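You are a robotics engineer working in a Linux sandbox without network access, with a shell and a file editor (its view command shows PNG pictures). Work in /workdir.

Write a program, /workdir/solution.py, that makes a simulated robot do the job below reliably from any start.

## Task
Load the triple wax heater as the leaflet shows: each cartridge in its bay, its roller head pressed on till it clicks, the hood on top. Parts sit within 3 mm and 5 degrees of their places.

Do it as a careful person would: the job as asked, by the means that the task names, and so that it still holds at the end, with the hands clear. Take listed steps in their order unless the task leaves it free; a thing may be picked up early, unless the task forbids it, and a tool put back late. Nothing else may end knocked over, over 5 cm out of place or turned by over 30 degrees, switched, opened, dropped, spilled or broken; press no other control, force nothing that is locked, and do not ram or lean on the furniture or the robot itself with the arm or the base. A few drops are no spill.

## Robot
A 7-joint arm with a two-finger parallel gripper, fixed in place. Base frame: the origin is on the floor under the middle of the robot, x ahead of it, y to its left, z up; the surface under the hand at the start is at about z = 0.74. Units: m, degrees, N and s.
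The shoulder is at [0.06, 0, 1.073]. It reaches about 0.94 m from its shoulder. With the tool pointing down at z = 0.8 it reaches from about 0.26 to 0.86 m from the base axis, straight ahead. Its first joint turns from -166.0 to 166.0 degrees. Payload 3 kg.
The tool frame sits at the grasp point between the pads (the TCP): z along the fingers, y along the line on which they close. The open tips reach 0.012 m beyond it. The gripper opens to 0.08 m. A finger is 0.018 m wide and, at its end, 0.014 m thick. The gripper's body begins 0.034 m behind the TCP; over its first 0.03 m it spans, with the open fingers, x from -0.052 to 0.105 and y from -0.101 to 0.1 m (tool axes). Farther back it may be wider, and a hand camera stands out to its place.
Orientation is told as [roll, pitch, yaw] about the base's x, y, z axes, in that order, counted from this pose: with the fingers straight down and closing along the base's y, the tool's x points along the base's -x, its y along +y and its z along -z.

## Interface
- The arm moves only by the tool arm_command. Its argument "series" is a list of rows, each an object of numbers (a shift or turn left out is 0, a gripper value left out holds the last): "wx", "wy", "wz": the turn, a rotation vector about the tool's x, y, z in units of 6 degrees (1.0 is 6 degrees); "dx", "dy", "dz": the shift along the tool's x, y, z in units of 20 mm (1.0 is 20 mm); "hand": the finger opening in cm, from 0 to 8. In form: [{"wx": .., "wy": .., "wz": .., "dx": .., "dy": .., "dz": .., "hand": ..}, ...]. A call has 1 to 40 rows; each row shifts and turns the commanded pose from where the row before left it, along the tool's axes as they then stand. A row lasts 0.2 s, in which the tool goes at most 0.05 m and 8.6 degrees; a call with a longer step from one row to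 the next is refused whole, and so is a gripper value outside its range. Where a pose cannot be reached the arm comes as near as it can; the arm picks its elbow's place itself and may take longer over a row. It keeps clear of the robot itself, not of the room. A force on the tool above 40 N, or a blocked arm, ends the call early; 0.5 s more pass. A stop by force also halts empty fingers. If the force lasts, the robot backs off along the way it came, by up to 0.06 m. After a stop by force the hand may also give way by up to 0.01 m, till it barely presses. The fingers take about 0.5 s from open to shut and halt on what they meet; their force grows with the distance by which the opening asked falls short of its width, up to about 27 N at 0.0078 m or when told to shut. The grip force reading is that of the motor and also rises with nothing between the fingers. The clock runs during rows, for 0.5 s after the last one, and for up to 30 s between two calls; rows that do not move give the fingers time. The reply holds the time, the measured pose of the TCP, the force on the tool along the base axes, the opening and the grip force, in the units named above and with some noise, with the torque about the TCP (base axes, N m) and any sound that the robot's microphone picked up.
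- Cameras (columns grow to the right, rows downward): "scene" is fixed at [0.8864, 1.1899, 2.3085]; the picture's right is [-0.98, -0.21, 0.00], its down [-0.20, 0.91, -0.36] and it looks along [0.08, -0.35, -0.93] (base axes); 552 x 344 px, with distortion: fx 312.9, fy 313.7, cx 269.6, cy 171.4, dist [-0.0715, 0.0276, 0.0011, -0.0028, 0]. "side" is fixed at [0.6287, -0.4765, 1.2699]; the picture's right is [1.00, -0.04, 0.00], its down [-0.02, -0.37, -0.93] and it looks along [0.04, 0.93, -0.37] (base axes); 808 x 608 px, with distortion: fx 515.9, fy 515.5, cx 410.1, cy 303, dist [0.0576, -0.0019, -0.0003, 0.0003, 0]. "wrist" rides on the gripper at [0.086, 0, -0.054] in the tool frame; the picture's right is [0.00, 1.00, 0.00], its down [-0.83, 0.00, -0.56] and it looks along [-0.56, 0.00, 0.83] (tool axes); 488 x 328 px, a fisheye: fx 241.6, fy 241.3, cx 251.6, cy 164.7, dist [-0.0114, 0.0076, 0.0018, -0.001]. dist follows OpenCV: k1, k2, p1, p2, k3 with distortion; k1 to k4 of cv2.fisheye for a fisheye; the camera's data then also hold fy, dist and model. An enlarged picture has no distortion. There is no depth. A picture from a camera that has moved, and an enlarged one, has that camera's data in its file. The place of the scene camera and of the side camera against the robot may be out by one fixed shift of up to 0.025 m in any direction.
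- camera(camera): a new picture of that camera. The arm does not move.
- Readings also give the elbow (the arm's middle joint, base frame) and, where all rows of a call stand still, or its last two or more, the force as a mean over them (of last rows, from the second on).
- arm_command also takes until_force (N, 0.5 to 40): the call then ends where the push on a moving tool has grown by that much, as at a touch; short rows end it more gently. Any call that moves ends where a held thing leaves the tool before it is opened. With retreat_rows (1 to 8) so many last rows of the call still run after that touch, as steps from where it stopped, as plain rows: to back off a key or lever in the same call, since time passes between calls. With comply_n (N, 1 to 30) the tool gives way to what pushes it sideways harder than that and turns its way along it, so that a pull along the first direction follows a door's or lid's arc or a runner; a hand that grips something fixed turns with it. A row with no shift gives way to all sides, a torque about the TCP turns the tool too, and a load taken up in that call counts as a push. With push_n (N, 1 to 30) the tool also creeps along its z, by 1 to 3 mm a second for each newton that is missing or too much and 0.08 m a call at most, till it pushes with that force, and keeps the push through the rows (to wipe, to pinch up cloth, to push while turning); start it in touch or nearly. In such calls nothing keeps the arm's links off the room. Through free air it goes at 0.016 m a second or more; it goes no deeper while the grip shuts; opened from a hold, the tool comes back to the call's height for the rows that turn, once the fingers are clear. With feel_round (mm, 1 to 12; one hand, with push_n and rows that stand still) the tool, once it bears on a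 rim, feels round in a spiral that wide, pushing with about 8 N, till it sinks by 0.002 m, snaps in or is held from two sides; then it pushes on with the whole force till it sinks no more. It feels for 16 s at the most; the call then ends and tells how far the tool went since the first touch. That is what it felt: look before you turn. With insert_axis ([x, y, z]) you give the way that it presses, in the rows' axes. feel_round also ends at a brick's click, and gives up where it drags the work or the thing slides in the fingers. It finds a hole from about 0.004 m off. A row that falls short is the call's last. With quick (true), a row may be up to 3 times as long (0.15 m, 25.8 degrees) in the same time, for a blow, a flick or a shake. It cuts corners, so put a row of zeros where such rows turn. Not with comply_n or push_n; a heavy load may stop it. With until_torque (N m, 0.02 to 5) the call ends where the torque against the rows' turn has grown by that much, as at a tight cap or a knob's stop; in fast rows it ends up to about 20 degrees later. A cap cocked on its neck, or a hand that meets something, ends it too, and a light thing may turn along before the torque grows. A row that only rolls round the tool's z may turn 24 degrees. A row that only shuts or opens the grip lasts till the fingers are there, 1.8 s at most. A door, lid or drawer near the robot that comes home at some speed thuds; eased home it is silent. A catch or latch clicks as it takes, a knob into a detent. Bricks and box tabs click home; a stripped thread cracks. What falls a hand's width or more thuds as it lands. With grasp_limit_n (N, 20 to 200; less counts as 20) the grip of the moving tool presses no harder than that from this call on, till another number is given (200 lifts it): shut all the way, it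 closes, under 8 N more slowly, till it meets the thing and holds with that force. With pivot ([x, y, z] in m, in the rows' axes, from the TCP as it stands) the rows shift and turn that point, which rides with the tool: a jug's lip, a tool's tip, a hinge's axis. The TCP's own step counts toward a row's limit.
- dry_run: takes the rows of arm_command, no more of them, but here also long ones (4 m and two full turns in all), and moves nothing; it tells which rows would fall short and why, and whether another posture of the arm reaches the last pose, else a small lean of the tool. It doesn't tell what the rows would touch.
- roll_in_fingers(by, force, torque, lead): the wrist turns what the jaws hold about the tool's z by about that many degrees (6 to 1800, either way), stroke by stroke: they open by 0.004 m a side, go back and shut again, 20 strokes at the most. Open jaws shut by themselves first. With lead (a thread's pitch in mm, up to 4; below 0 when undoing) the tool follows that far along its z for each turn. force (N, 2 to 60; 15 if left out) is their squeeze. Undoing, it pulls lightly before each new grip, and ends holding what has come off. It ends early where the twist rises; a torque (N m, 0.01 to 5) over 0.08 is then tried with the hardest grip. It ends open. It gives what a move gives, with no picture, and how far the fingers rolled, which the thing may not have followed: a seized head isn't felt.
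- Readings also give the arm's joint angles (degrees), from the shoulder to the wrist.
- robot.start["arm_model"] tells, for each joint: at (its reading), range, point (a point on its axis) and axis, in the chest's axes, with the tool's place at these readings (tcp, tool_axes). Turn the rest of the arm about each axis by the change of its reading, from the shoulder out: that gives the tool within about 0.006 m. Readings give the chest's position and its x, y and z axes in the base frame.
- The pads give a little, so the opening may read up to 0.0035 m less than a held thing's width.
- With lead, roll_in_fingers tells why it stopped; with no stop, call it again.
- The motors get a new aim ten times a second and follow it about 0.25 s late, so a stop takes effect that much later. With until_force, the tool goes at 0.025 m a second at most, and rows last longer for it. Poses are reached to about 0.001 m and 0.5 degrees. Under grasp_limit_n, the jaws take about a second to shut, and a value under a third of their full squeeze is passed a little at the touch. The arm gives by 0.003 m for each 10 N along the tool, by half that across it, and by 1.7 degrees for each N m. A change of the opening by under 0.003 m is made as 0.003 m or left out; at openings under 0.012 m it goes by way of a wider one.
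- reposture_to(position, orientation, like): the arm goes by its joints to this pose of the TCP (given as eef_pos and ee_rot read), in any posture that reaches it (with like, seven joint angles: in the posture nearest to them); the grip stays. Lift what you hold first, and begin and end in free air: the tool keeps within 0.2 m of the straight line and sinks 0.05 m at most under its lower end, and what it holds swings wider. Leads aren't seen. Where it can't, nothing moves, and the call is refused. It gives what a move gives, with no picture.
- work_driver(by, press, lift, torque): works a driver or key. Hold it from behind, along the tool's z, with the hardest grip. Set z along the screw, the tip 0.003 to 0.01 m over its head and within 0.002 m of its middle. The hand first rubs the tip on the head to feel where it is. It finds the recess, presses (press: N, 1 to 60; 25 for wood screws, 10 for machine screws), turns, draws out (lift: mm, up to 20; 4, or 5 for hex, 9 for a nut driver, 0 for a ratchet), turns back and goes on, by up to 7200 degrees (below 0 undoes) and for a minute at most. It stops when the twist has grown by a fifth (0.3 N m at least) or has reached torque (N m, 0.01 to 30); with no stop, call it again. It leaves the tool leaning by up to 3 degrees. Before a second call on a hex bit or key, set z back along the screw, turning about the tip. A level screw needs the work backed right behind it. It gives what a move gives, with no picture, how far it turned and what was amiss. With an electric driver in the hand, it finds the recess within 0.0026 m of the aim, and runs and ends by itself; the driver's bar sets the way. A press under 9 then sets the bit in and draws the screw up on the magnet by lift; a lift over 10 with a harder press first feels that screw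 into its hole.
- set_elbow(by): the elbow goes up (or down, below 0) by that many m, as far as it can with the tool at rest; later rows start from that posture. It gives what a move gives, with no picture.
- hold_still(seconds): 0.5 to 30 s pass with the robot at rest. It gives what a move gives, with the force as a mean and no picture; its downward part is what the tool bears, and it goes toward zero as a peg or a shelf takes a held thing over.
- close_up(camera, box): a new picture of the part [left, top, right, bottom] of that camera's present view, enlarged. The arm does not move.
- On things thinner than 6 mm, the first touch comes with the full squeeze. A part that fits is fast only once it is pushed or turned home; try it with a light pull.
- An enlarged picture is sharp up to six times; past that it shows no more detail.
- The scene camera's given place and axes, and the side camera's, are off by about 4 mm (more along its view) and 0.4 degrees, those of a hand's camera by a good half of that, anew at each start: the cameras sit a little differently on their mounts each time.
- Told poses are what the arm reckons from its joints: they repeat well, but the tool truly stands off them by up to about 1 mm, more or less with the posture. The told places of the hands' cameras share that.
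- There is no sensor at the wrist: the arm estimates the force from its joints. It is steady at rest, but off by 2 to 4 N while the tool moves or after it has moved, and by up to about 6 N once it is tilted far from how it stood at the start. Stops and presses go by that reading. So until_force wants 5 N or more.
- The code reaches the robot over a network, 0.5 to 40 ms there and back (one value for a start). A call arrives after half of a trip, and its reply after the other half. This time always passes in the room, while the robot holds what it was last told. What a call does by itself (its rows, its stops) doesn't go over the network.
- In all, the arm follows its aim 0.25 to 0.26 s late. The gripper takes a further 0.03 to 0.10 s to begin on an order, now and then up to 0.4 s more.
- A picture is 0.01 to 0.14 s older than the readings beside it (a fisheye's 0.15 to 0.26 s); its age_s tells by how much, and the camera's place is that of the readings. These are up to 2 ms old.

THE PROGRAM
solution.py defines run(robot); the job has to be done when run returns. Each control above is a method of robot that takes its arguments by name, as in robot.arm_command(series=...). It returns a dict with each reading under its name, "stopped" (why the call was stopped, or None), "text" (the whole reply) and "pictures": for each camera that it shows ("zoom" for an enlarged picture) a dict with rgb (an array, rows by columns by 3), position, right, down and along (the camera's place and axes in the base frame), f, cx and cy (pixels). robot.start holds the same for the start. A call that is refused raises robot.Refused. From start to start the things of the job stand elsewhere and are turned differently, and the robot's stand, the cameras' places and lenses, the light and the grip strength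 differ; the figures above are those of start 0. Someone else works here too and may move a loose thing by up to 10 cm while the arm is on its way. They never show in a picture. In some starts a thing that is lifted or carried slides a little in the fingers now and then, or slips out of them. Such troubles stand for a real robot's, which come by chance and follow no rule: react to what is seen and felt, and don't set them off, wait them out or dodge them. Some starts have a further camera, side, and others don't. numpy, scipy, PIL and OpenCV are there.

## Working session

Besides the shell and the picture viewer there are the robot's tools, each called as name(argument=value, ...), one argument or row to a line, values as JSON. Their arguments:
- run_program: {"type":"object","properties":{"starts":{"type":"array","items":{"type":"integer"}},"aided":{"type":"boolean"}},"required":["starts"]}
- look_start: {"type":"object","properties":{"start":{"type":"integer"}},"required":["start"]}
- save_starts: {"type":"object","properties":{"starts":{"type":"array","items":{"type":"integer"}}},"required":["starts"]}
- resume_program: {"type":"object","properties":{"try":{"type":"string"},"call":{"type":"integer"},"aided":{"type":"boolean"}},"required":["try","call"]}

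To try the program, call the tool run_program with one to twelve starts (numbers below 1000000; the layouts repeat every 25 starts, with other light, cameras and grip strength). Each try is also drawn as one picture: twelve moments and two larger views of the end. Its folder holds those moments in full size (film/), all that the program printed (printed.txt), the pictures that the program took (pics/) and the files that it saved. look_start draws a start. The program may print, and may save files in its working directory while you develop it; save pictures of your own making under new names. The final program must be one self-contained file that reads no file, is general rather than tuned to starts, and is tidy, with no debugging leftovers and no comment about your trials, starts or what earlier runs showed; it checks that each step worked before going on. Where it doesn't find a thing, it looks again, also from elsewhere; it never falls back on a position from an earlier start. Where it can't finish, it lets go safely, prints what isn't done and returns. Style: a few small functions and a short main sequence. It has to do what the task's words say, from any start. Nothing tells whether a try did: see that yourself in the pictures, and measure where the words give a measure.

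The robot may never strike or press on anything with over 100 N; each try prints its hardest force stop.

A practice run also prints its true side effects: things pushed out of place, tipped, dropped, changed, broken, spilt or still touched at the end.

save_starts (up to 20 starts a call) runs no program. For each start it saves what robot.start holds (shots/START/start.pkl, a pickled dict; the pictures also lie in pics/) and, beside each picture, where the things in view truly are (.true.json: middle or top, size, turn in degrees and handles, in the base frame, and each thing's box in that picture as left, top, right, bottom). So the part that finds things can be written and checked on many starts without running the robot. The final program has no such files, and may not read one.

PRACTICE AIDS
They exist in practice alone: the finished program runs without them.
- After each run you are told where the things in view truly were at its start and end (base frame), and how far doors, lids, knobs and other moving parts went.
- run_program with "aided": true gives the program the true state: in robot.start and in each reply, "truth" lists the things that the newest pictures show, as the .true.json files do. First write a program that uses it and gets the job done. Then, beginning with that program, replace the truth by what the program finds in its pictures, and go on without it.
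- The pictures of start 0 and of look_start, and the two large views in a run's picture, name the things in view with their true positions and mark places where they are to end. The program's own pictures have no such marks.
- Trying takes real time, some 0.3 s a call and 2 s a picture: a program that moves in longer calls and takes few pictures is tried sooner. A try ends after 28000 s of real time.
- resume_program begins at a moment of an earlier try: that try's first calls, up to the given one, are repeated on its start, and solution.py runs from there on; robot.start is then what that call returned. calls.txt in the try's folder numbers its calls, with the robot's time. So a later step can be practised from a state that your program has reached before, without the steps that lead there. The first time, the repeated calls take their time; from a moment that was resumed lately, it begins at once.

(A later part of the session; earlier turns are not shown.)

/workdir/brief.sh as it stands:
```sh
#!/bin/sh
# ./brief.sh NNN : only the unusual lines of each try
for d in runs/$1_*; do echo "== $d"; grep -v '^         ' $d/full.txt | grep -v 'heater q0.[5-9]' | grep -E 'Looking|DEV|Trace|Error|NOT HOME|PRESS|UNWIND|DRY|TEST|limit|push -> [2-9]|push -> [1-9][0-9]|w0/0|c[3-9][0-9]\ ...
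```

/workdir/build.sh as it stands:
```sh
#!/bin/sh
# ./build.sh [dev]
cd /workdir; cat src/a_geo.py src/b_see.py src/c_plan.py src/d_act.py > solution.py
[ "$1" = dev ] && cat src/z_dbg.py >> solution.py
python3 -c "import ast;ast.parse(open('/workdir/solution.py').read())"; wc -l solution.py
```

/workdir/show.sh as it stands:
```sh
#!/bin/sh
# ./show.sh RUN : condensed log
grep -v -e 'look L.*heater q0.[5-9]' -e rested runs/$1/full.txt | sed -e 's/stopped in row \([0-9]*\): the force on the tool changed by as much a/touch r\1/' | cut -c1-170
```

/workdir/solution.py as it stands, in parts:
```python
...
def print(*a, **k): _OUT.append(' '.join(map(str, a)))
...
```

run_program(
  starts=[83,85,88,89,90,91,92,93],
  aided=true,
)

```text
start 83: the program ran to its end; ended at 1006 s after 575 calls; force stops 0; side effects: none; picture: runs/022_start83/film.png
truly, at the start (base frame, m): triple wax heater middle [0.285, 0.566, 0.782], turned -86.0 degrees; honey wax cartridge middle [0.152, 0.671, 0.794], turned 79.0 degrees; rose wax cartridge middle [0.192, 0.742, 0.803], turned -45.0 degrees; aloe wax cartridge middle [0.07, 0.717, 0.752], turned -176.0 degrees; clear hood middle [0.628, 0.375, 0.797], turned -44.0 degrees; wide roller head middle [0.578, 0.328, 0.76], turned -150.0 degrees; narrow roller head middle [0.439, 0.427, 0.761], turned -152.0 degrees; medium roller head middle [0.472, 0.378, 0.76], turned -123.0 degrees; roller head board middle [0.527, 0.421, 0.744], turned -45.0 degrees
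truly, at the end (base frame, m): triple wax heater middle [0.285, 0.566, 0.782], turned -86.0 degrees; honey wax cartridge middle [0.28, 0.633, 0.809], turned 94.0 degrees; rose wax cartridge middle [0.285, 0.566, 0.809], turned -86.0 degrees; aloe wax cartridge middle [0.29, 0.501, 0.809], turned -86.0 degrees; clear hood middle [0.286, 0.567, 0.866], turned -86.0 degrees; wide roller head middle [0.28, 0.633, 0.87], turned -86.0 degrees; narrow roller head middle [0.285, 0.566, 0.87], turned 95.0 degrees; medium roller head middle [0.29, 0.501, 0.871], turned -86.0 degrees; wax heater leaflet middle [0.54, 0.753, 0.873], turned -44.0 degrees; cartridge board middle [0.131, 0.803, 0.752], turned -45.0 degrees; roller head board middle [0.527, 0.421, 0.744], turned -45.0 degrees
Looking again: the medium head slipped out of the fingers.
Looking again: the hood slipped out of the fingers.
Looking again: the wide head slipped out of the fingers.
Looking again: the hood does not come up as planned.
Looking again: the hood slipped out of the fingers.
Looking again: the hood slipped out of the fingers.
The heater is loaded. real 2120 cpu 263 rss 487

start 85: the program ran to its end; ended at 792 s after 425 calls; force stops 0; side effects: none; picture: runs/022_start85/film.png
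truly, at the start (base frame, m): triple wax heater middle [0.414, 0.589, 0.782], turned 32.0 degrees; honey wax cartridge middle [0.272, 0.803, 0.803], turned -45.0 degrees; rose wax cartridge middle [0.194, 0.741, 0.752], turned -94.0 degrees; aloe wax cartridge middle [0.142, 0.83, 0.794], turned -164.0 degrees; clear hood middle [0.772, 0.365, 0.797], turned 126.0 degrees; wide roller head middle [0.667, 0.282, 0.753], turned 119.0 degrees; narrow roller head middle [0.594, 0.464, 0.761], turned -65.0 degrees; medium roller head middle [0.574, 0.375, 0.751], turned 134.0 degrees
truly, at the end (base frame, m): triple wax heater middle [0.414, 0.589, 0.782], turned 32.0 degrees; honey wax cartridge middle [0.359, 0.555, 0.809], turned 32.0 degrees; rose wax cartridge middle [0.415, 0.589, 0.809], turned 32.0 degrees; aloe wax cartridge middle [0.471, 0.624, 0.809], turned -149.0 degrees; clear hood middle [0.415, 0.59, 0.866], turned 32.0 degrees; wide roller head middle [0.359, 0.555, 0.87], turned -148.0 degrees; narrow roller head middle [0.415, 0.589, 0.87], turned -148.0 degrees; medium roller head middle [0.471, 0.624, 0.87], turned 32.0 degrees; wax heater leaflet middle [0.635, 0.801, 0.873], turned -42.0 degrees; cartridge board middle [0.272, 0.803, 0.752], turned -45.0 degrees; roller head board middle [0.668, 0.421, 0.744], turned -45.0 degrees
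Looking again: the rose cartridge is not as expected.
Looking again: the wide head is not as expected.
The heater is loaded. real 1781 cpu 205 rss 466

start 88: the program ran to its end; ended at 607 s after 356 calls; force stops 2, the hardest at 40 N; side effects: none; picture: runs/022_start88/film.png
truly, at the start (base frame, m): triple wax heater middle [0.359, 0.504, 0.782], turned 133.0 degrees; honey wax cartridge middle [0.201, 0.616, 0.794], turned -144.0 degrees; rose wax cartridge middle [0.275, 0.682, 0.803], turned -44.0 degrees; aloe wax cartridge middle [0.064, 0.761, 0.794], turned -81.0 degrees; clear hood middle [0.719, 0.345, 0.794], turned -43.0 degrees; wide roller head middle [0.661, 0.187, 0.751], turned 43.0 degrees; narrow roller head middle [0.483, 0.351, 0.761], turned 47.0 degrees; medium roller head middle [0.549, 0.338, 0.76], turned -88.0 degrees; roller head board middle [0.598, 0.35, 0.744], turned -45.0 degrees; wax heater leaflet middle [0.65, 0.643, 0.873], turned -42.0 degrees
truly, at the end (base frame, m): triple wax heater middle [0.359, 0.504, 0.782], turned 133.0 degrees; honey wax cartridge middle [0.404, 0.455, 0.809], turned -47.0 degrees; rose wax cartridge middle [0.359, 0.504, 0.809], turned -47.0 degrees; aloe wax cartridge middle [0.314, 0.552, 0.809], turned -47.0 degrees; clear hood middle [0.36, 0.503, 0.866], turned 133.0 degrees; wide roller head middle [0.404, 0.455, 0.87], turned 133.0 degrees; narrow roller head middle [0.359, 0.504, 0.871], turned 133.0 degrees; medium roller head middle [0.314, 0.552, 0.871], turned -47.0 degrees; wax heater leaflet middle [0.65, 0.643, 0.873], turned -42.0 degrees; cartridge board middle [0.213, 0.742, 0.752], turned -44.0 degrees; roller head board middle [0.597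, 0.35, 0.744], turned -45.0 degrees
Looking again: the wide head slipped out of the fingers.
Looking again: the medium head slipped out of the fingers.
The heater is loaded. real 1330 cpu 151 rss 462

start 89: the program ran to its end; ended at 601 s after 358 calls; force stops 0; side effects: none; picture: runs/022_start89/film.png
truly, at the start (base frame, m): triple wax heater middle [0.366, 0.441, 0.782], turned -42.0 degrees; honey wax cartridge middle [0.225, 0.675, 0.803], turned -41.0 degrees; rose wax cartridge middle [0.29, 0.618, 0.803], turned -41.0 degrees; aloe wax cartridge middle [0.065, 0.796, 0.752], turned 66.0 degrees; clear hood middle [0.661, 0.343, 0.797], turned -45.0 degrees; wide roller head middle [0.663, 0.153, 0.753], turned 2.0 degrees; narrow roller head middle [0.519, 0.351, 0.761], turned 1.0 degrees; medium roller head middle [0.599, 0.281, 0.766], turned -45.0 degrees; cartridge board middle [0.225, 0.674, 0.752], turned -41.0 degrees
truly, at the end (base frame, m): triple wax heater middle [0.366, 0.441, 0.782], turned -42.0 degrees; honey wax cartridge middle [0.317, 0.485, 0.809], turned -42.0 degrees; rose wax cartridge middle [0.366, 0.441, 0.809], turned -42.0 degrees; aloe wax cartridge middle [0.415, 0.397, 0.809], turned -42.0 degrees; clear hood middle [0.366, 0.441, 0.866], turned -42.0 degrees; wide roller head middle [0.317, 0.485, 0.87], turned 138.0 degrees; narrow roller head middle [0.366, 0.441, 0.871], turned -42.0 degrees; medium roller head middle [0.415, 0.397, 0.871], turned -43.0 degrees; wax heater leaflet middle [0.496, 0.699, 0.873], turned -39.0 degrees; cartridge board middle [0.225, 0.674, 0.752], turned -41.0 degrees; roller head board middle [0.633, 0.315, 0.744], turned -45.0 degrees
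Looking again: the medium head slipped out of the fingers.
The heater is loaded. real 1338 cpu 156 rss 467

start 90: the program ran to its end; ended at 703 s after 399 calls; force stops 1, the hardest at 40 N; side effects: none; picture: runs/022_start90/film.png
truly, at the start (base frame, m): triple wax heater middle [0.482, 0.479, 0.782], turned 68.0 degrees; honey wax cartridge middle [0.283, 0.621, 0.794], turned -121.0 degrees; rose wax cartridge middle [0.335, 0.674, 0.803], turned -46.0 degrees; aloe wax cartridge middle [0.147, 0.765, 0.794], turned -21.0 degrees; clear hood middle [0.697, 0.378, 0.797], turned -45.0 degrees; wide roller head middle [0.749, 0.238, 0.757], turned 151.0 degrees; narrow roller head middle [0.573, 0.377, 0.766], turned -45.0 degrees; medium roller head middle [0.583, 0.292, 0.755], turned -83.0 degrees
truly, at the end (base frame, m): triple wax heater middle [0.482, 0.479, 0.782], turned 68.0 degrees; honey wax cartridge middle [0.458, 0.419, 0.809], turned -112.0 degrees; rose wax cartridge middle [0.482, 0.48, 0.809], turned -112.0 degrees; aloe wax cartridge middle [0.507, 0.54, 0.809], turned -112.0 degrees; clear hood middle [0.482, 0.479, 0.866], turned 68.0 degrees; wide roller head middle [0.458, 0.419, 0.87], turned -112.0 degrees; narrow roller head middle [0.482, 0.48, 0.87], turned -112.0 degrees; medium roller head middle [0.507, 0.54, 0.87], turned 68.0 degrees; wax heater leaflet middle [0.625, 0.717, 0.873], turned -47.0 degrees; roller head board middle [0.668, 0.35, 0.744], turned -45.0 degrees; cartridge board middle [0.275, 0.735, 0.752], turned -46.0 degrees
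Looking again: the aloe cartridge has slid so far that it hangs by its top.
The heater is loaded. real 1623 cpu 187 rss 472

start 91: the program ran to its end; ended at 677 s after 383 calls; force stops 0; side effects: none; picture: runs/022_start91/film.png
truly, at the start (base frame, m): triple wax heater middle [0.409, 0.611, 0.782], turned 22.0 degrees; honey wax cartridge middle [0.373, 0.713, 0.752], turned -119.0 degrees; rose wax cartridge middle [0.208, 0.709, 0.752], turned -170.0 degrees; aloe wax cartridge middle [0.124, 0.835, 0.794], turned -101.0 degrees; clear hood middle [0.661, 0.484, 0.797], turned -45.0 degrees; wide roller head middle [0.691, 0.345, 0.76], turned 72.0 degrees; narrow roller head middle [0.483, 0.47, 0.753], turned 105.0 degrees; medium roller head middle [0.576, 0.461, 0.76], turned 48.0 degrees
truly, at the end (base frame, m): triple wax heater middle [0.409, 0.611, 0.782], turned 22.0 degrees; honey wax cartridge middle [0.348, 0.587, 0.809], turned -158.0 degrees; rose wax cartridge middle [0.41, 0.612, 0.809], turned -158.0 degrees; aloe wax cartridge middle [0.47, 0.637, 0.809], turned -158.0 degrees; clear hood middle [0.409, 0.611, 0.866], turned -158.0 degrees; wide roller head middle [0.348, 0.587, 0.87], turned 22.0 degrees; narrow roller head middle [0.41, 0.612, 0.871], turned -158.0 degrees; medium roller head middle [0.47, 0.637, 0.87], turned -158.0 degrees; wax heater leaflet middle [0.589, 0.815, 0.873], turned -43.0 degrees; roller head board middle [0.633, 0.456, 0.744], turned -45.0 degrees; cartridge board middle [0.236, 0.838, 0.752], turned -45.0 degrees
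The heater is loaded. real 1524 cpu 169 rss 449

start 92: the program ran to its end; ended at 940 s after 518 calls; force stops 0; side effects: none; picture: runs/022_start92/film.png
truly, at the start (base frame, m): triple wax heater middle [0.573, 0.094, 0.782], turned -180.0 degrees; honey wax cartridge middle [0.61, 0.425, 0.803], turned -90.0 degrees; rose wax cartridge middle [0.61, 0.339, 0.803], turned -90.0 degrees; aloe wax cartridge middle [0.497, 0.542, 0.752], turned -97.0 degrees; clear hood middle [0.66, -0.125, 0.797], turned -90.0 degrees; wide roller head middle [0.587, -0.249, 0.76], turned 83.0 degrees; narrow roller head middle [0.557, 0.004, 0.759], turned 20.0 degrees; medium roller head middle [0.51, -0.087, 0.751], turned -65.0 degrees; roller head board middle [0.62, -0.125, 0.744], turned -90.0 degrees; wax heater leaflet middle [0.85, 0.053, 0.873], turned -88.0 degrees
truly, at the end (base frame, m): triple wax heater middle [0.573, 0.094, 0.782], turned -180.0 degrees; honey wax cartridge middle [0.639, 0.094, 0.809], turned 180.0 degrees; rose wax cartridge middle [0.573, 0.093, 0.809], turned -180.0 degrees; aloe wax cartridge middle [0.506, 0.094, 0.809], turned -180.0 degrees; clear hood middle [0.573, 0.094, 0.866], turned 0.0 degrees; wide roller head middle [0.639, 0.094, 0.87], turned -180.0 degrees; narrow roller head middle [0.573, 0.093, 0.871], turned -179.0 degrees; medium roller head middle [0.506, 0.094, 0.87], turned -180.0 degrees; wax heater leaflet middle [0.85, 0.053, 0.873], turned -88.0 degrees; roller head board middle [0.62, -0.125, 0.744], turned -90.0 degrees; cartridge board middle [0.61, 0.425, 0.752], turned -90.0 degrees
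Looking again: the honey cartridge slipped out of the fingers.
Looking again: the rose cartridge has slid so far that it hangs by its top.
Looking again: the rose cartridge slipped out of the fingers.
The heater is loaded. real 2036 cpu 220 rss 470

start 93: the program ran to its end; ended at 718 s after 388 calls; force stops 0; side effects: none; picture: runs/022_start93/film.png
truly, at the start (base frame, m): triple wax heater middle [0.451, 0.51, 0.782], turned 121.0 degrees; honey wax cartridge middle [0.272, 0.732, 0.803], turned -45.0 degrees; rose wax cartridge middle [0.229, 0.67, 0.794], turned 165.0 degrees; aloe wax cartridge middle [0.164, 0.758, 0.794], turned 147.0 degrees; clear hood middle [0.697, 0.378, 0.797], turned -45.0 degrees; wide roller head middle [0.734, 0.219, 0.757], turned 167.0 degrees; narrow roller head middle [0.59, 0.349, 0.761], turned 45.0 degrees; medium roller head middle [0.634, 0.316, 0.766], turned -45.0 degrees
truly, at the end (base frame, m): triple wax heater middle [0.451, 0.51, 0.782], turned 121.0 degrees; honey wax cartridge middle [0.485, 0.453, 0.809], turned -60.0 degrees; rose wax cartridge middle [0.451, 0.51, 0.809], turned 121.0 degrees; aloe wax cartridge middle [0.418, 0.568, 0.809], turned 121.0 degrees; clear hood middle [0.452, 0.51, 0.866], turned -59.0 degrees; wide roller head middle [0.485, 0.453, 0.871], turned 120.0 degrees; narrow roller head middle [0.451, 0.51, 0.871], turned 120.0 degrees; medium roller head middle [0.418, 0.568, 0.871], turned -59.0 degrees; wax heater leaflet middle [0.718, 0.671, 0.873], turned -45.0 degrees; roller head board middle [0.668, 0.35, 0.744], turned -45.0 degrees; cartridge board middle [0.272, 0.732, 0.752], turned -45.0 degrees
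Looking again: the hood slipped out of the fingers.
The heater is loaded. real 1664 cpu 181 rss 462
```

```bash
cd /workdir; ./brief.sh 022 | grep -v 'err('
```

```text
== runs/022_start83
[ 128]    push -> 27.3
[ 146]    PRESS -> 0.8
Looking again: the medium head slipped out of the fingers.
Looking again: the hood slipped out of the fingers.
Looking again: the wide head slipped out of the fingers.
Looking again: the hood does not come up as planned.
Looking again: the hood slipped out of the fingers.
Looking again: the hood slipped out of the fingers.
[ 999]    push -> 6.9
The heater is loaded.
== runs/022_start85
Looking again: the rose cartridge is not as expected.
[ 332]    push -> 26.0
[ 351]    PRESS -> 1.4
Looking again: the wide head is not as expected.
The heater is loaded.
== runs/022_start88
Looking again: the wide head slipped out of the fingers.
[ 344]   #208 ['heard: snap'] stopped in row 11: the force on the tool passed its limit at [-1.3, -0.5, 2.7]
Looking again: the medium head slipped out of the fingers.
[ 550]   #328 ['heard: snap'] stopped in row 10: the force on the tool passed its limit at [-1.5, 0.3, 0.6]
[ 606]    seat L119 hood True q0.62 0.69 dz 0.5 click False
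The heater is loaded.
== runs/022_start89
Looking again: the medium head slipped out of the fingers.
The heater is loaded.
== runs/022_start90
Looking again: the aloe cartridge has slid so far that it hangs by its top.
[ 299]    push -> 27.6
[ 317]    PRESS -> 0.8
[ 640]    push -> 6.3
[ 663]    seat L121 hood False q0.63 0.57 dz 3.3 click False
[ 663] NOT HOME hood
[ 679]   #384 [] stopped in row 1: the force on the tool passed its limit at  [1.8, 1.6, 0.0]
The heater is loaded.
== runs/022_start91
[ 320]    push -> 3.2
[ 341]    PRESS -> 0.5
The heater is loaded.
== runs/022_start92
Looking again: the honey cartridge slipped out of the fingers.
Looking again: the rose cartridge has slid so far that it hangs by its top.
Looking again: the rose cartridge slipped out of the fingers.
The heater is loaded.
== runs/022_start93
[ 469]    push -> 9.4
[ 478]    push -> 2.3
[ 491]    PRESS -> 1.1
[ 535]    seat L101 medium head False q0.62 0.60 dz 9.9 click False
[ 546]    PRESS -> 1.7
Looking again: the hood slipped out of the fingers.
[ 674]    push -> 8.4
[ 693]    push -> 6.5
[ 711]    push -> 7.7
The heater is loaded.
```

View /workdir/runs/022_start83/film.png

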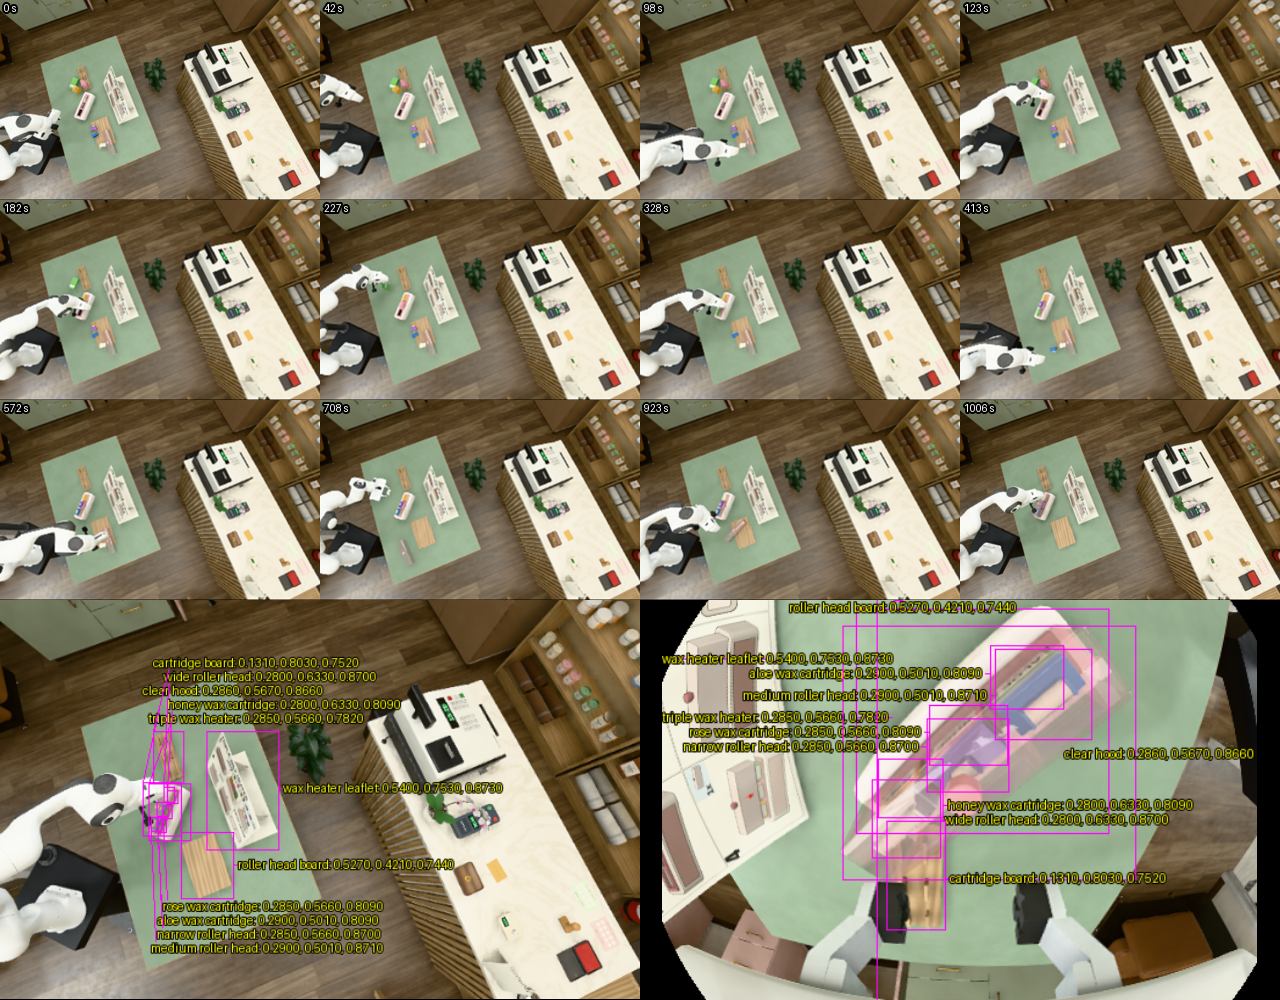

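```bash
cd /workdir; ./show.sh 022_start90 | grep -v '^         ' | tail -32; echo; ./show.sh 022_start93 | grep -v '^         ' | tail -62
```

```text
[ 568] TAKE #333 narrow head t0 c1.9 w24/44 l0>0 SEAT q [ 24.  34.  13. 107. -12.  39. -90.]
[ 579]    holds 23 39.8
[ 584]    look L109 #342 narrow head q0.81 0.89 d0.9mm 0.1deg err(-1.3 -0.2 -0.2 y-0.3 t0.1)
[ 588]    look L111 #345 narrow head q0.81 0.88 d0.8mm 0.0deg err(-1.7 -1.1 -0.1 y-0.2 t0.1)
[ 592]   #347 ['heard: snap'] stopped in row 12: the force on the tool changed by as much  [-0.8, -3.5, 4.0]
[ 595]    push -> 0.5
[ 595]    let go #347 off [1.1 0.  0.5] [-0.1 -0.4  0.2] [-0.8, -3.5, 4.0]
[ 599]    seat L113 narrow head True q0.80 0.83 dz 0.3 click True
[ 599] SEATED narrow head
[ 607]    look L115 #356 hood q0.57 0.88 d1.7mm 1.6deg err(-1.6 0.6 -1.4 y0.4 t1.6)
[ 607] TAKE #356 hood t2 c1.3 w20/40 l2>0 SEAT q [ 47.  16.  16. 124.  -7.  41.  -3.]
[ 619]    holds 19 40.2
[ 624]    look L117 #365 hood q0.73 0.82 d4.8mm 4.4deg err(-0.3 0.9 -1.0 y-0.3 t0.7)
[ 633]    look L119 #368 hood q0.74 0.84 d0.5mm 0.1deg err(-1.0 0.5 -1.0 y0.1 t-1.0)
[ 638]   #370 [] touch r6 [1.7, 2.5, -1.3]
[ 640]    push -> 6.3
[ 659]    push -> -1.2
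[ 659]    let go #372 off [ 0.4 -2.5 -1.2] [-0.   0.2  4.6] [4.4, -1.7, 10.7]
[ 663]    seat L121 hood False q0.63 0.57 dz 3.3 click False
[ 663] NOT HOME hood
[ 670]    look L123 #381 hood q0.60 0.82 d3.2mm 1.3deg err(-0.7 2.4 -3.9 y-0.3 t1.1)
[ 670] TAKE #381 hood t1 c1.2 w20/40 l1>0 SEAT q [ 35.  21.  15. 104.  -6.  56. -46.]
[ 679]   #384 [] stopped in row 1: the force on the tool passed its limit at  [1.8, 1.6, 0.0]
[ 682]    holds 19 39.5
[ 684]    look L125 #390 hood q0.72 0.90 d4.8mm 2.0deg err(0.0 -0.3 -0.8 y-0.2 t1.0)
[ 690]    look L127 #393 hood q0.73 0.86 d0.3mm 0.1deg err(-0.4 0.8 -1.2 y-0.3 t-0.7)
[ 698]   #395 [] touch r8 [0.8, 0.4, 0.8]
[ 700]    push -> 0.6
[ 700]    let go #395 off [ 0.2 -0.2  0.6] [ 0.1 -0.3  0.2] [0.8, 0.4, 0.8]
[ 702]    seat L129 hood True q0.61 0.87 dz 0.0 click False
[ 702] SEATED hood
The heater is loaded.

[ 397]    look L81 #227 narrow head q0.81 0.92 d1.4mm 1.8deg err(1.8 0.0 1.3 y-0.3 t-0.5)
[ 401]   #230 [] touch r4 [1.4, -2.7, 5.1]
[ 402]    let go #230 off [-0.6  1.5  0. ] [-0.1 -0.4  0.1] [1.4, -2.7, 5.1]
[ 405] elbow [32.9, 38.3, 41.9, 114.8, -25.6, 40.2, -80.6] -> [62.2, 29.6, 12.1, 115.7, 4.3, 36.9, -100.4] None
[ 410]    look L83 #237 narrow head q0.82 0.95 d2.0mm 10.5deg err(-0.4 0.9 0.2 y-0.3 t0.5)
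[ 410] TAKE #237 narrow head t110 c15.8 w54/74 l35>57 t18 [0.2  0.58] q [  45.   36.   24.  110.   26.   48. -123.]
[ 420]    holds 54 43.4
[ 427]    look L85 #246 narrow head q0.80 0.93 d0.9mm 0.1deg err(0.2 0.2 1.0 y0.3 t0.0)
[ 432]    let go #249 off [0.1 1.1 1. ] [-0.2 -0.1  0.1] [2.3, -4.2, 6.2]
[ 443]    look L87 #257 narrow head q0.79 0.75 d2.5mm 0.2deg err(0.6 0.9 0.5 y-0.2 t0.0)
[ 443] TAKE #257 narrow head t0 c1.4 w24/44 l3>3 SEAT q [ 78.  30.  -1. 114.   1.  39.  -4.]
[ 453]    holds 23 42.9
[ 457]    look L89 #266 narrow head q0.76 0.89 d2.4mm 0.0deg err(0.3 -0.7 1.3 y0.4 t0.2)
[ 462]    look L91 #269 narrow head q0.74 0.88 d0.5mm 0.0deg err(1.2 -1.5 0.9 y0.5 t0.3)
[ 466]   #271 [] stopped in row 11: the force on the tool changed by as much  [-0.9, -2.1, 2.6]
[ 469]    push -> 9.4
[ 469]   #272 [] stopped in row 5: it sank and bears again, or is held from t [1.3, -2.0, 0.3]
[ 476]   #273 [] touch r8 [0.9, -3.4, 2.6]
[ 478]    push -> 2.3
[ 478]    let go #273 off [-1.1 -0.5  2.3] [-0.2 -1.6 -0.1] [0.9, -3.4, 2.6]
[ 481]    seat L93 narrow head False q0.76 0.76 dz 3.3 click False
[ 485]   #281 ['heard: snap'] None [-5.1, -12.3, 32.1]
[ 491]    PRESS -> 1.1
[ 491] SEATED narrow head
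[ 498]    look L95 #287 medium head q0.70 0.74 d1.1mm 0.8deg err(0.5 0.5 0.5 y0.1 t0.0)
[ 498] TAKE #287 medium head t0 c4.6 w24/44 l12>12 SEAT q [ 37.  35.  -6. 106.  -8.  37. -96.]
[ 510]    holds 24 43.6
[ 516]    look L97 #296 medium head q0.70 0.83 d2.0mm 0.2deg err(0.6 -1.5 1.1 y-0.5 t-1.6)
[ 522]    look L99 #299 medium head q0.69 0.84 d0.3mm 0.1deg err(0.9 -1.0 1.5 y0.1 t-1.6)
[ 531]    push -> 1.0
[ 531]    let go #301 off [ 2.1 -0.5  1. ] [-0.4  0.2  0.1] [-5.5, -10.4, 26.4]
[ 535]    seat L101 medium head False q0.62 0.60 dz 9.9 click False
[ 540]   #310 ['heard: snap'] stopped in row 20: the force on the tool changed by as much  [0.3, -4.4, 6.7]
[ 546]    PRESS -> 1.7
[ 546] SEATED medium head
[ 554]    look L103 #316 hood q0.63 0.90 d1.7mm 0.0deg err(-0.0 0.9 -1.0 y0.0 t0.0)
[ 554] TAKE #316 hood t0 c1.2 w20/40 l0>0 SEAT q [  24.   16.   -6.  123.    2.   41. -108.]
[ 564]    holds 19 42.8
[ 564]   #323 [] stopped in row 4: the held thing left the tool; the commande [1.9, -2.5, -0.2]
Looking again: the hood slipped out of the fingers.
[ 610] survey #349 mount [ 1.9 -0.6  2.8 -0.1  0.   0. ]
[ 627]    look L113 #355 hood q0.58 0.86 d1.0mm 1.4deg err(1.2 0.5 0.3 y0.0 t0.5)
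[ 627] TAKE #355 hood t90 c6.8 w20/29 l60>30 SEAT q [ 33.  14. -26. 151. 133.  51.  20.]
[ 638]    holds 19 42.8
[ 657]    look L115 #366 hood q0.82 0.75 d6.8mm 0.4deg err(0.8 0.2 1.0 y1.3 t0.2)
[ 666]    look L117 #369 hood q0.65 0.81 d0.7mm 0.1deg err(0.4 1.1 1.0 y0.7 t0.3)
[ 673]   #371 [] touch r5 [2.2, -0.2, 2.0]
[ 674]    push -> 8.4
[ 692]   #373 [] touch r3 [2.2, -1.6, 2.8]
[ 693]    push -> 6.5
[ 695]    look L119 #377 hood q0.67 0.85 d1.6mm 3.1deg err(-2.1 -0.8 0.3 y0.6 t0.1)
[ 702]    look L121 #380 hood q0.67 0.85 d0.8mm 0.3deg err(-1.4 -0.6 1.0 y1.1 t-0.8)
[ 710]   #382 [] touch r5 [1.9, -1.2, 0.7]
[ 711]    push -> 7.7
[ 711]   #383 [] stopped in row 5: it sank and bears again, or is held from t [1.7, -1.3, 1.8]
[ 714]   #384 [] touch r3 [2.0, -1.2, 1.6]
[ 715]    push -> 1.6
[ 715]    let go #384 off [0.5 0.2 1.5] [ 0.3 -0.1  1. ] [2.0, -1.2, 1.6]
[ 718]    look L123 #388 heater q0.44 0.80 d0.2mm 0.0deg err(0.4 0.7 1.3 y-0.4 t0.0)
[ 718]    seat L123 hood True q0.64 0.73 dz 0.8 click False
[ 718] SEATED hood
The heater is loaded.
```

```bash
cd /workdir; ./build.sh; awk '{l=length($0); if(l>120)a++; if(l>125)b++; if(l>130)c++} END{print a,b,c}' solution.py; awk 'length($0)>120{print FILENAME":"FNR": "length($0)}' src/[a-d]*.py | wc -l; python3 -m pyflakes solution.py 2>&1 | head; cat ed.py; python3 - <<'E'
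import ast,re
s=open('/workdir/solution.py').read(); t=ast.parse(s)
names=[]
for n in ast.walk(t):
    if isinstance(n,(ast.FunctionDef,ast.ClassDef)): names.append((n.name,n.end_lineno-n.lineno+1))
for n in t.body:
    if isinstance(n,ast.Assign):
        for x in ast.walk(n.targets[0]):
            if isinstance(x,ast.Name): names.append((x.id,1))
for n,l in names:
    if len(re.findall(r'\b%s\b'%n,s))<2: print('unused',n)
print(len([1 for n in ast.walk(t) if isinstance(n,ast.FunctionDef)]), sorted([(n.end_lineno-n.lineno+1,n.name) for n in ast.walk(t) if isinstance(n,ast.FunctionDef)])[-12:])
E
```

```text
1647 solution.py
41 17 2
41
python3.13: No module named pyflakes
g,b,p,d,z='src/a_geo.py','src/b_see.py','src/c_plan.py','src/d_act.py','src/z_dbg.py'
def sub(f,a,b,n=1):
    s=open(f).read(); assert s.count(a)>=1,(f,a); open(f,'w').write(s.replace(a,b) if n==0 else s.replace(a,b,n))
def fun(f,name,new):
    s=open(f).read(); i=s.index('def %s('%name); j=s.find('\n\n\n',i); j=len(s)-1 if j<0 else j
    open(f,'w').write(s[:i]+new.strip('\n')+s[j:])
unused run
158 [(17, 'path_through'), (18, 'advance'), (18, 'best_slide'), (18, 'match'), (18, 'nearest_edge'), (19, 'find_closely'), (20, '__init__'), (20, 'take'), (22, 'edges'), (23, 'calibrate'), (28, 'propose'), (28, 'survey')]
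```

```bash
cd /workdir; awk 'length($0)>120{print FILENAME":"FNR":"$0}' src/[a-d]*.py
```

```text
src/a_geo.py:89:    """A convex solid between two rings of points, swollen by a radius. Prints are not solid; unseen solids only block."""
src/a_geo.py:106:        counts = np.clip(np.round(47 * np.sqrt(norm(end - start)) - 1), 0, 0 if solid and colour == UNSEEN else 16).astype(int)
src/a_geo.py:224:    pieces = [pillar(250, width, 9, 0, 9, WOOD)] + [block(40, 4, 9, 25, UNSEEN, x=x, y=y) for x in ribs for y in (-16, 16)]
src/a_geo.py:254:    """All grasps round the closing axes (the y of these turns) at the points (mm), first ones and deep ones cheapest."""
src/a_geo.py:283:    stands: attitudes in which it may be let go on the table, each with its cost. mishaps: poses of the hand that failed.
src/a_geo.py:302:    grips = grip(25, ACROSS, points + [(x, 0, 80) for x in (-14, 14)], (0, 6)), grip(56, ENDWISE, points, (0, 3, 6, 9), 0.5)
src/b_see.py:56:    u, v = cv2.fisheye.initUndistortRectifyMap(lens, np.array(picture["dist"]), np.eye(3), pinhole, (760, 460), cv2.CV_32F)
src/b_see.py:68:    """Whether there is an edge across from each pixel within its reach, and where; if asked, only from dark to light."""
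src/b_see.py:155:        own &= ndimage.binary_dilation(open_table, iterations=2) if shape.flat else ~ndimage.binary_erosion(own, iterations=2)
src/b_see.py:184:                        shown &= (piece.entry(its_eye, its_rays) > distance - 0.001) | ((owner == index) & (other is thing))
src/b_see.py:188:        return self.paired(points[shown], tangents[shown] @ pose[:3, :3].T, reach, self.lab if reach < 0.01 else self.table)
src/b_see.py:194:        points, tangents = np.vstack([line[2:-2] for line in lines]), np.vstack([np.diff(line, axis=0)[3:] for line in lines])
src/b_see.py:219:    """Weighted distances of points (once moved) from their edges, and their slopes by their thing's pose and the camera's."""
src/b_see.py:232:    return np.kron(np.eye(2), pivot[:3, :3].T) @ np.block([[np.eye(3), lever], [0 * lever, np.eye(3)]]) / spread[:, None]
src/b_see.py:250:    return shift(pose[..., 0, 3], pose[..., 1, 3], TABLE_Z) @ turn("z", np.degrees(np.arctan2(pose[..., 1, 0], pose[..., 0, 0])))
src/b_see.py:313:    return points[(outside < 0) & (outside > -margin / 2)][:150], points[(outside > margin / 4) & (outside < margin)][:150]
src/b_see.py:377:    mobility = np.array([1, 1, 0, 0, 0, 1] if shape.flat else [1] * 6) * np.repeat([min(shape.radius / 10, 0.012), 0.1], 3)
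src/b_see.py:450:                 and (abs((spot - thing.centre) @ thing.pose[:3, :2]) < np.ptp(thing.shape.corners, axis=0)[:2] / 2 + 0.03).all()]
src/c_plan.py:29:        """Postures for hand poses, with the elbow on top or as in the seed, and the degrees they keep from any limit."""
src/c_plan.py:32:        joints = np.outer(heading, [1, 0, 0, 0, 0, 0, 1]) - np.outer(yaw, [0, 0, 0, 0, 0, 0, 1]) + [0, 20, 0, 105, 0, 55, 0]
src/c_plan.py:66:    return np.min([np.minimum(gaps(frame(position=centre), POINT, things, radius + 0.05), centre[:, 2] - TABLE_Z) - radius
src/c_plan.py:83:    costs = costs + crowding(shape.lowest(hands) - TABLE_Z, 0.002 * (4 * strictness - 3), 0.002) + lean_costs(hands, 80 - 8 * strictness)
src/c_plan.py:98:    """Roomy places near a part, well inside the table and within easy reach, with costs that vary once it is much handled."""
src/c_plan.py:151:    """The costs, plus what speaks against taking a part up again from each goal: to seat it, or to stand it up if it lies."""
src/c_plan.py:155:    from_above = levelled(goals) @ ACROSS[:, None] @ option.grasps[np.argmin(option.costs + tilt(option.grasps @ HAND_DOWN))]
src/c_plan.py:166:    costs = costs[:, None] + held.costs + 9 * abs(hands[..., 2, 1]) + crowding(hand_shape(opening).lowest(hands), 0.0022, 0.002)
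src/c_plan.py:179:    """The best move for a part that is held by one of the grasps: into its seat if it is due, or else onto the table."""
src/c_plan.py:226:    costs = costs.reshape(len(ways), -1) + 25 * lengths + 200 * overlap.reshape(len(ways), -1).cumsum(1) + 9 * (lengths < 0.02)
src/c_plan.py:232:    """The best of many random ways to slide a part with shut fingers: from behind it, or on top of a lying cartridge."""
src/c_plan.py:243:    live = (abs(gaps(hands, shut, [part], 0.01) - 0.005) < 0.002) & (gaps(shift(z=0.02) @ hands, shut, [part], 0.01) > 0.003)
src/c_plan.py:248:    return best_goal(kinematics, scene, part, Grip(0, inverse(part.pose) @ hands, costs), 0, frame(position=pushes) @ part.pose)
src/c_plan.py:295:            yield from ((rise, path_through(kinematics, np.insert(postures, 1, vias, 0), straight)) for straight in straights)
src/d_act.py:80:        found = routes(self.kinematics, scene, self.reading["joint angles"], np.array([self.pose, goal]), self.opening, self.held)
src/d_act.py:247:    """Measure a loose part. One view tells its distance poorly, so it is held to the table or a board if it fits there."""
src/d_act.py:267:    fits.append(improved(part, part.pose, views, 25, tether(part.pose, hand, BY_KNOB if part is scene.hood else IN_FINGERS)))
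src/d_act.py:300:        if move.part is part and move.goal is not None and is_near(difference(shift(z=HOVER) @ part.pose @ move.grasp, arm.pose)):
src/d_act.py:338:    """Bring the held part over its goal, which is chosen anew if it no longer suits the way the part sits in the fingers."""
src/d_act.py:344:        suits = np.isfinite(stance_costs(arm.kinematics, move.goal @ held.grasps, move.opening, scene.known(move.part), held.costs, 0.5))
src/d_act.py:443:    """Whether the pictures show a part all the way down in its seat; a fainter match will do if it was felt to be there."""
src/d_act.py:455:    """Press a started part down; false if it sticks. If it gives way but does not end at its seat, it is not what it seemed."""
src/d_act.py:517:    """Get one of the due parts home, or give up in the end. After a surprise, get free and look the table over again."""
```

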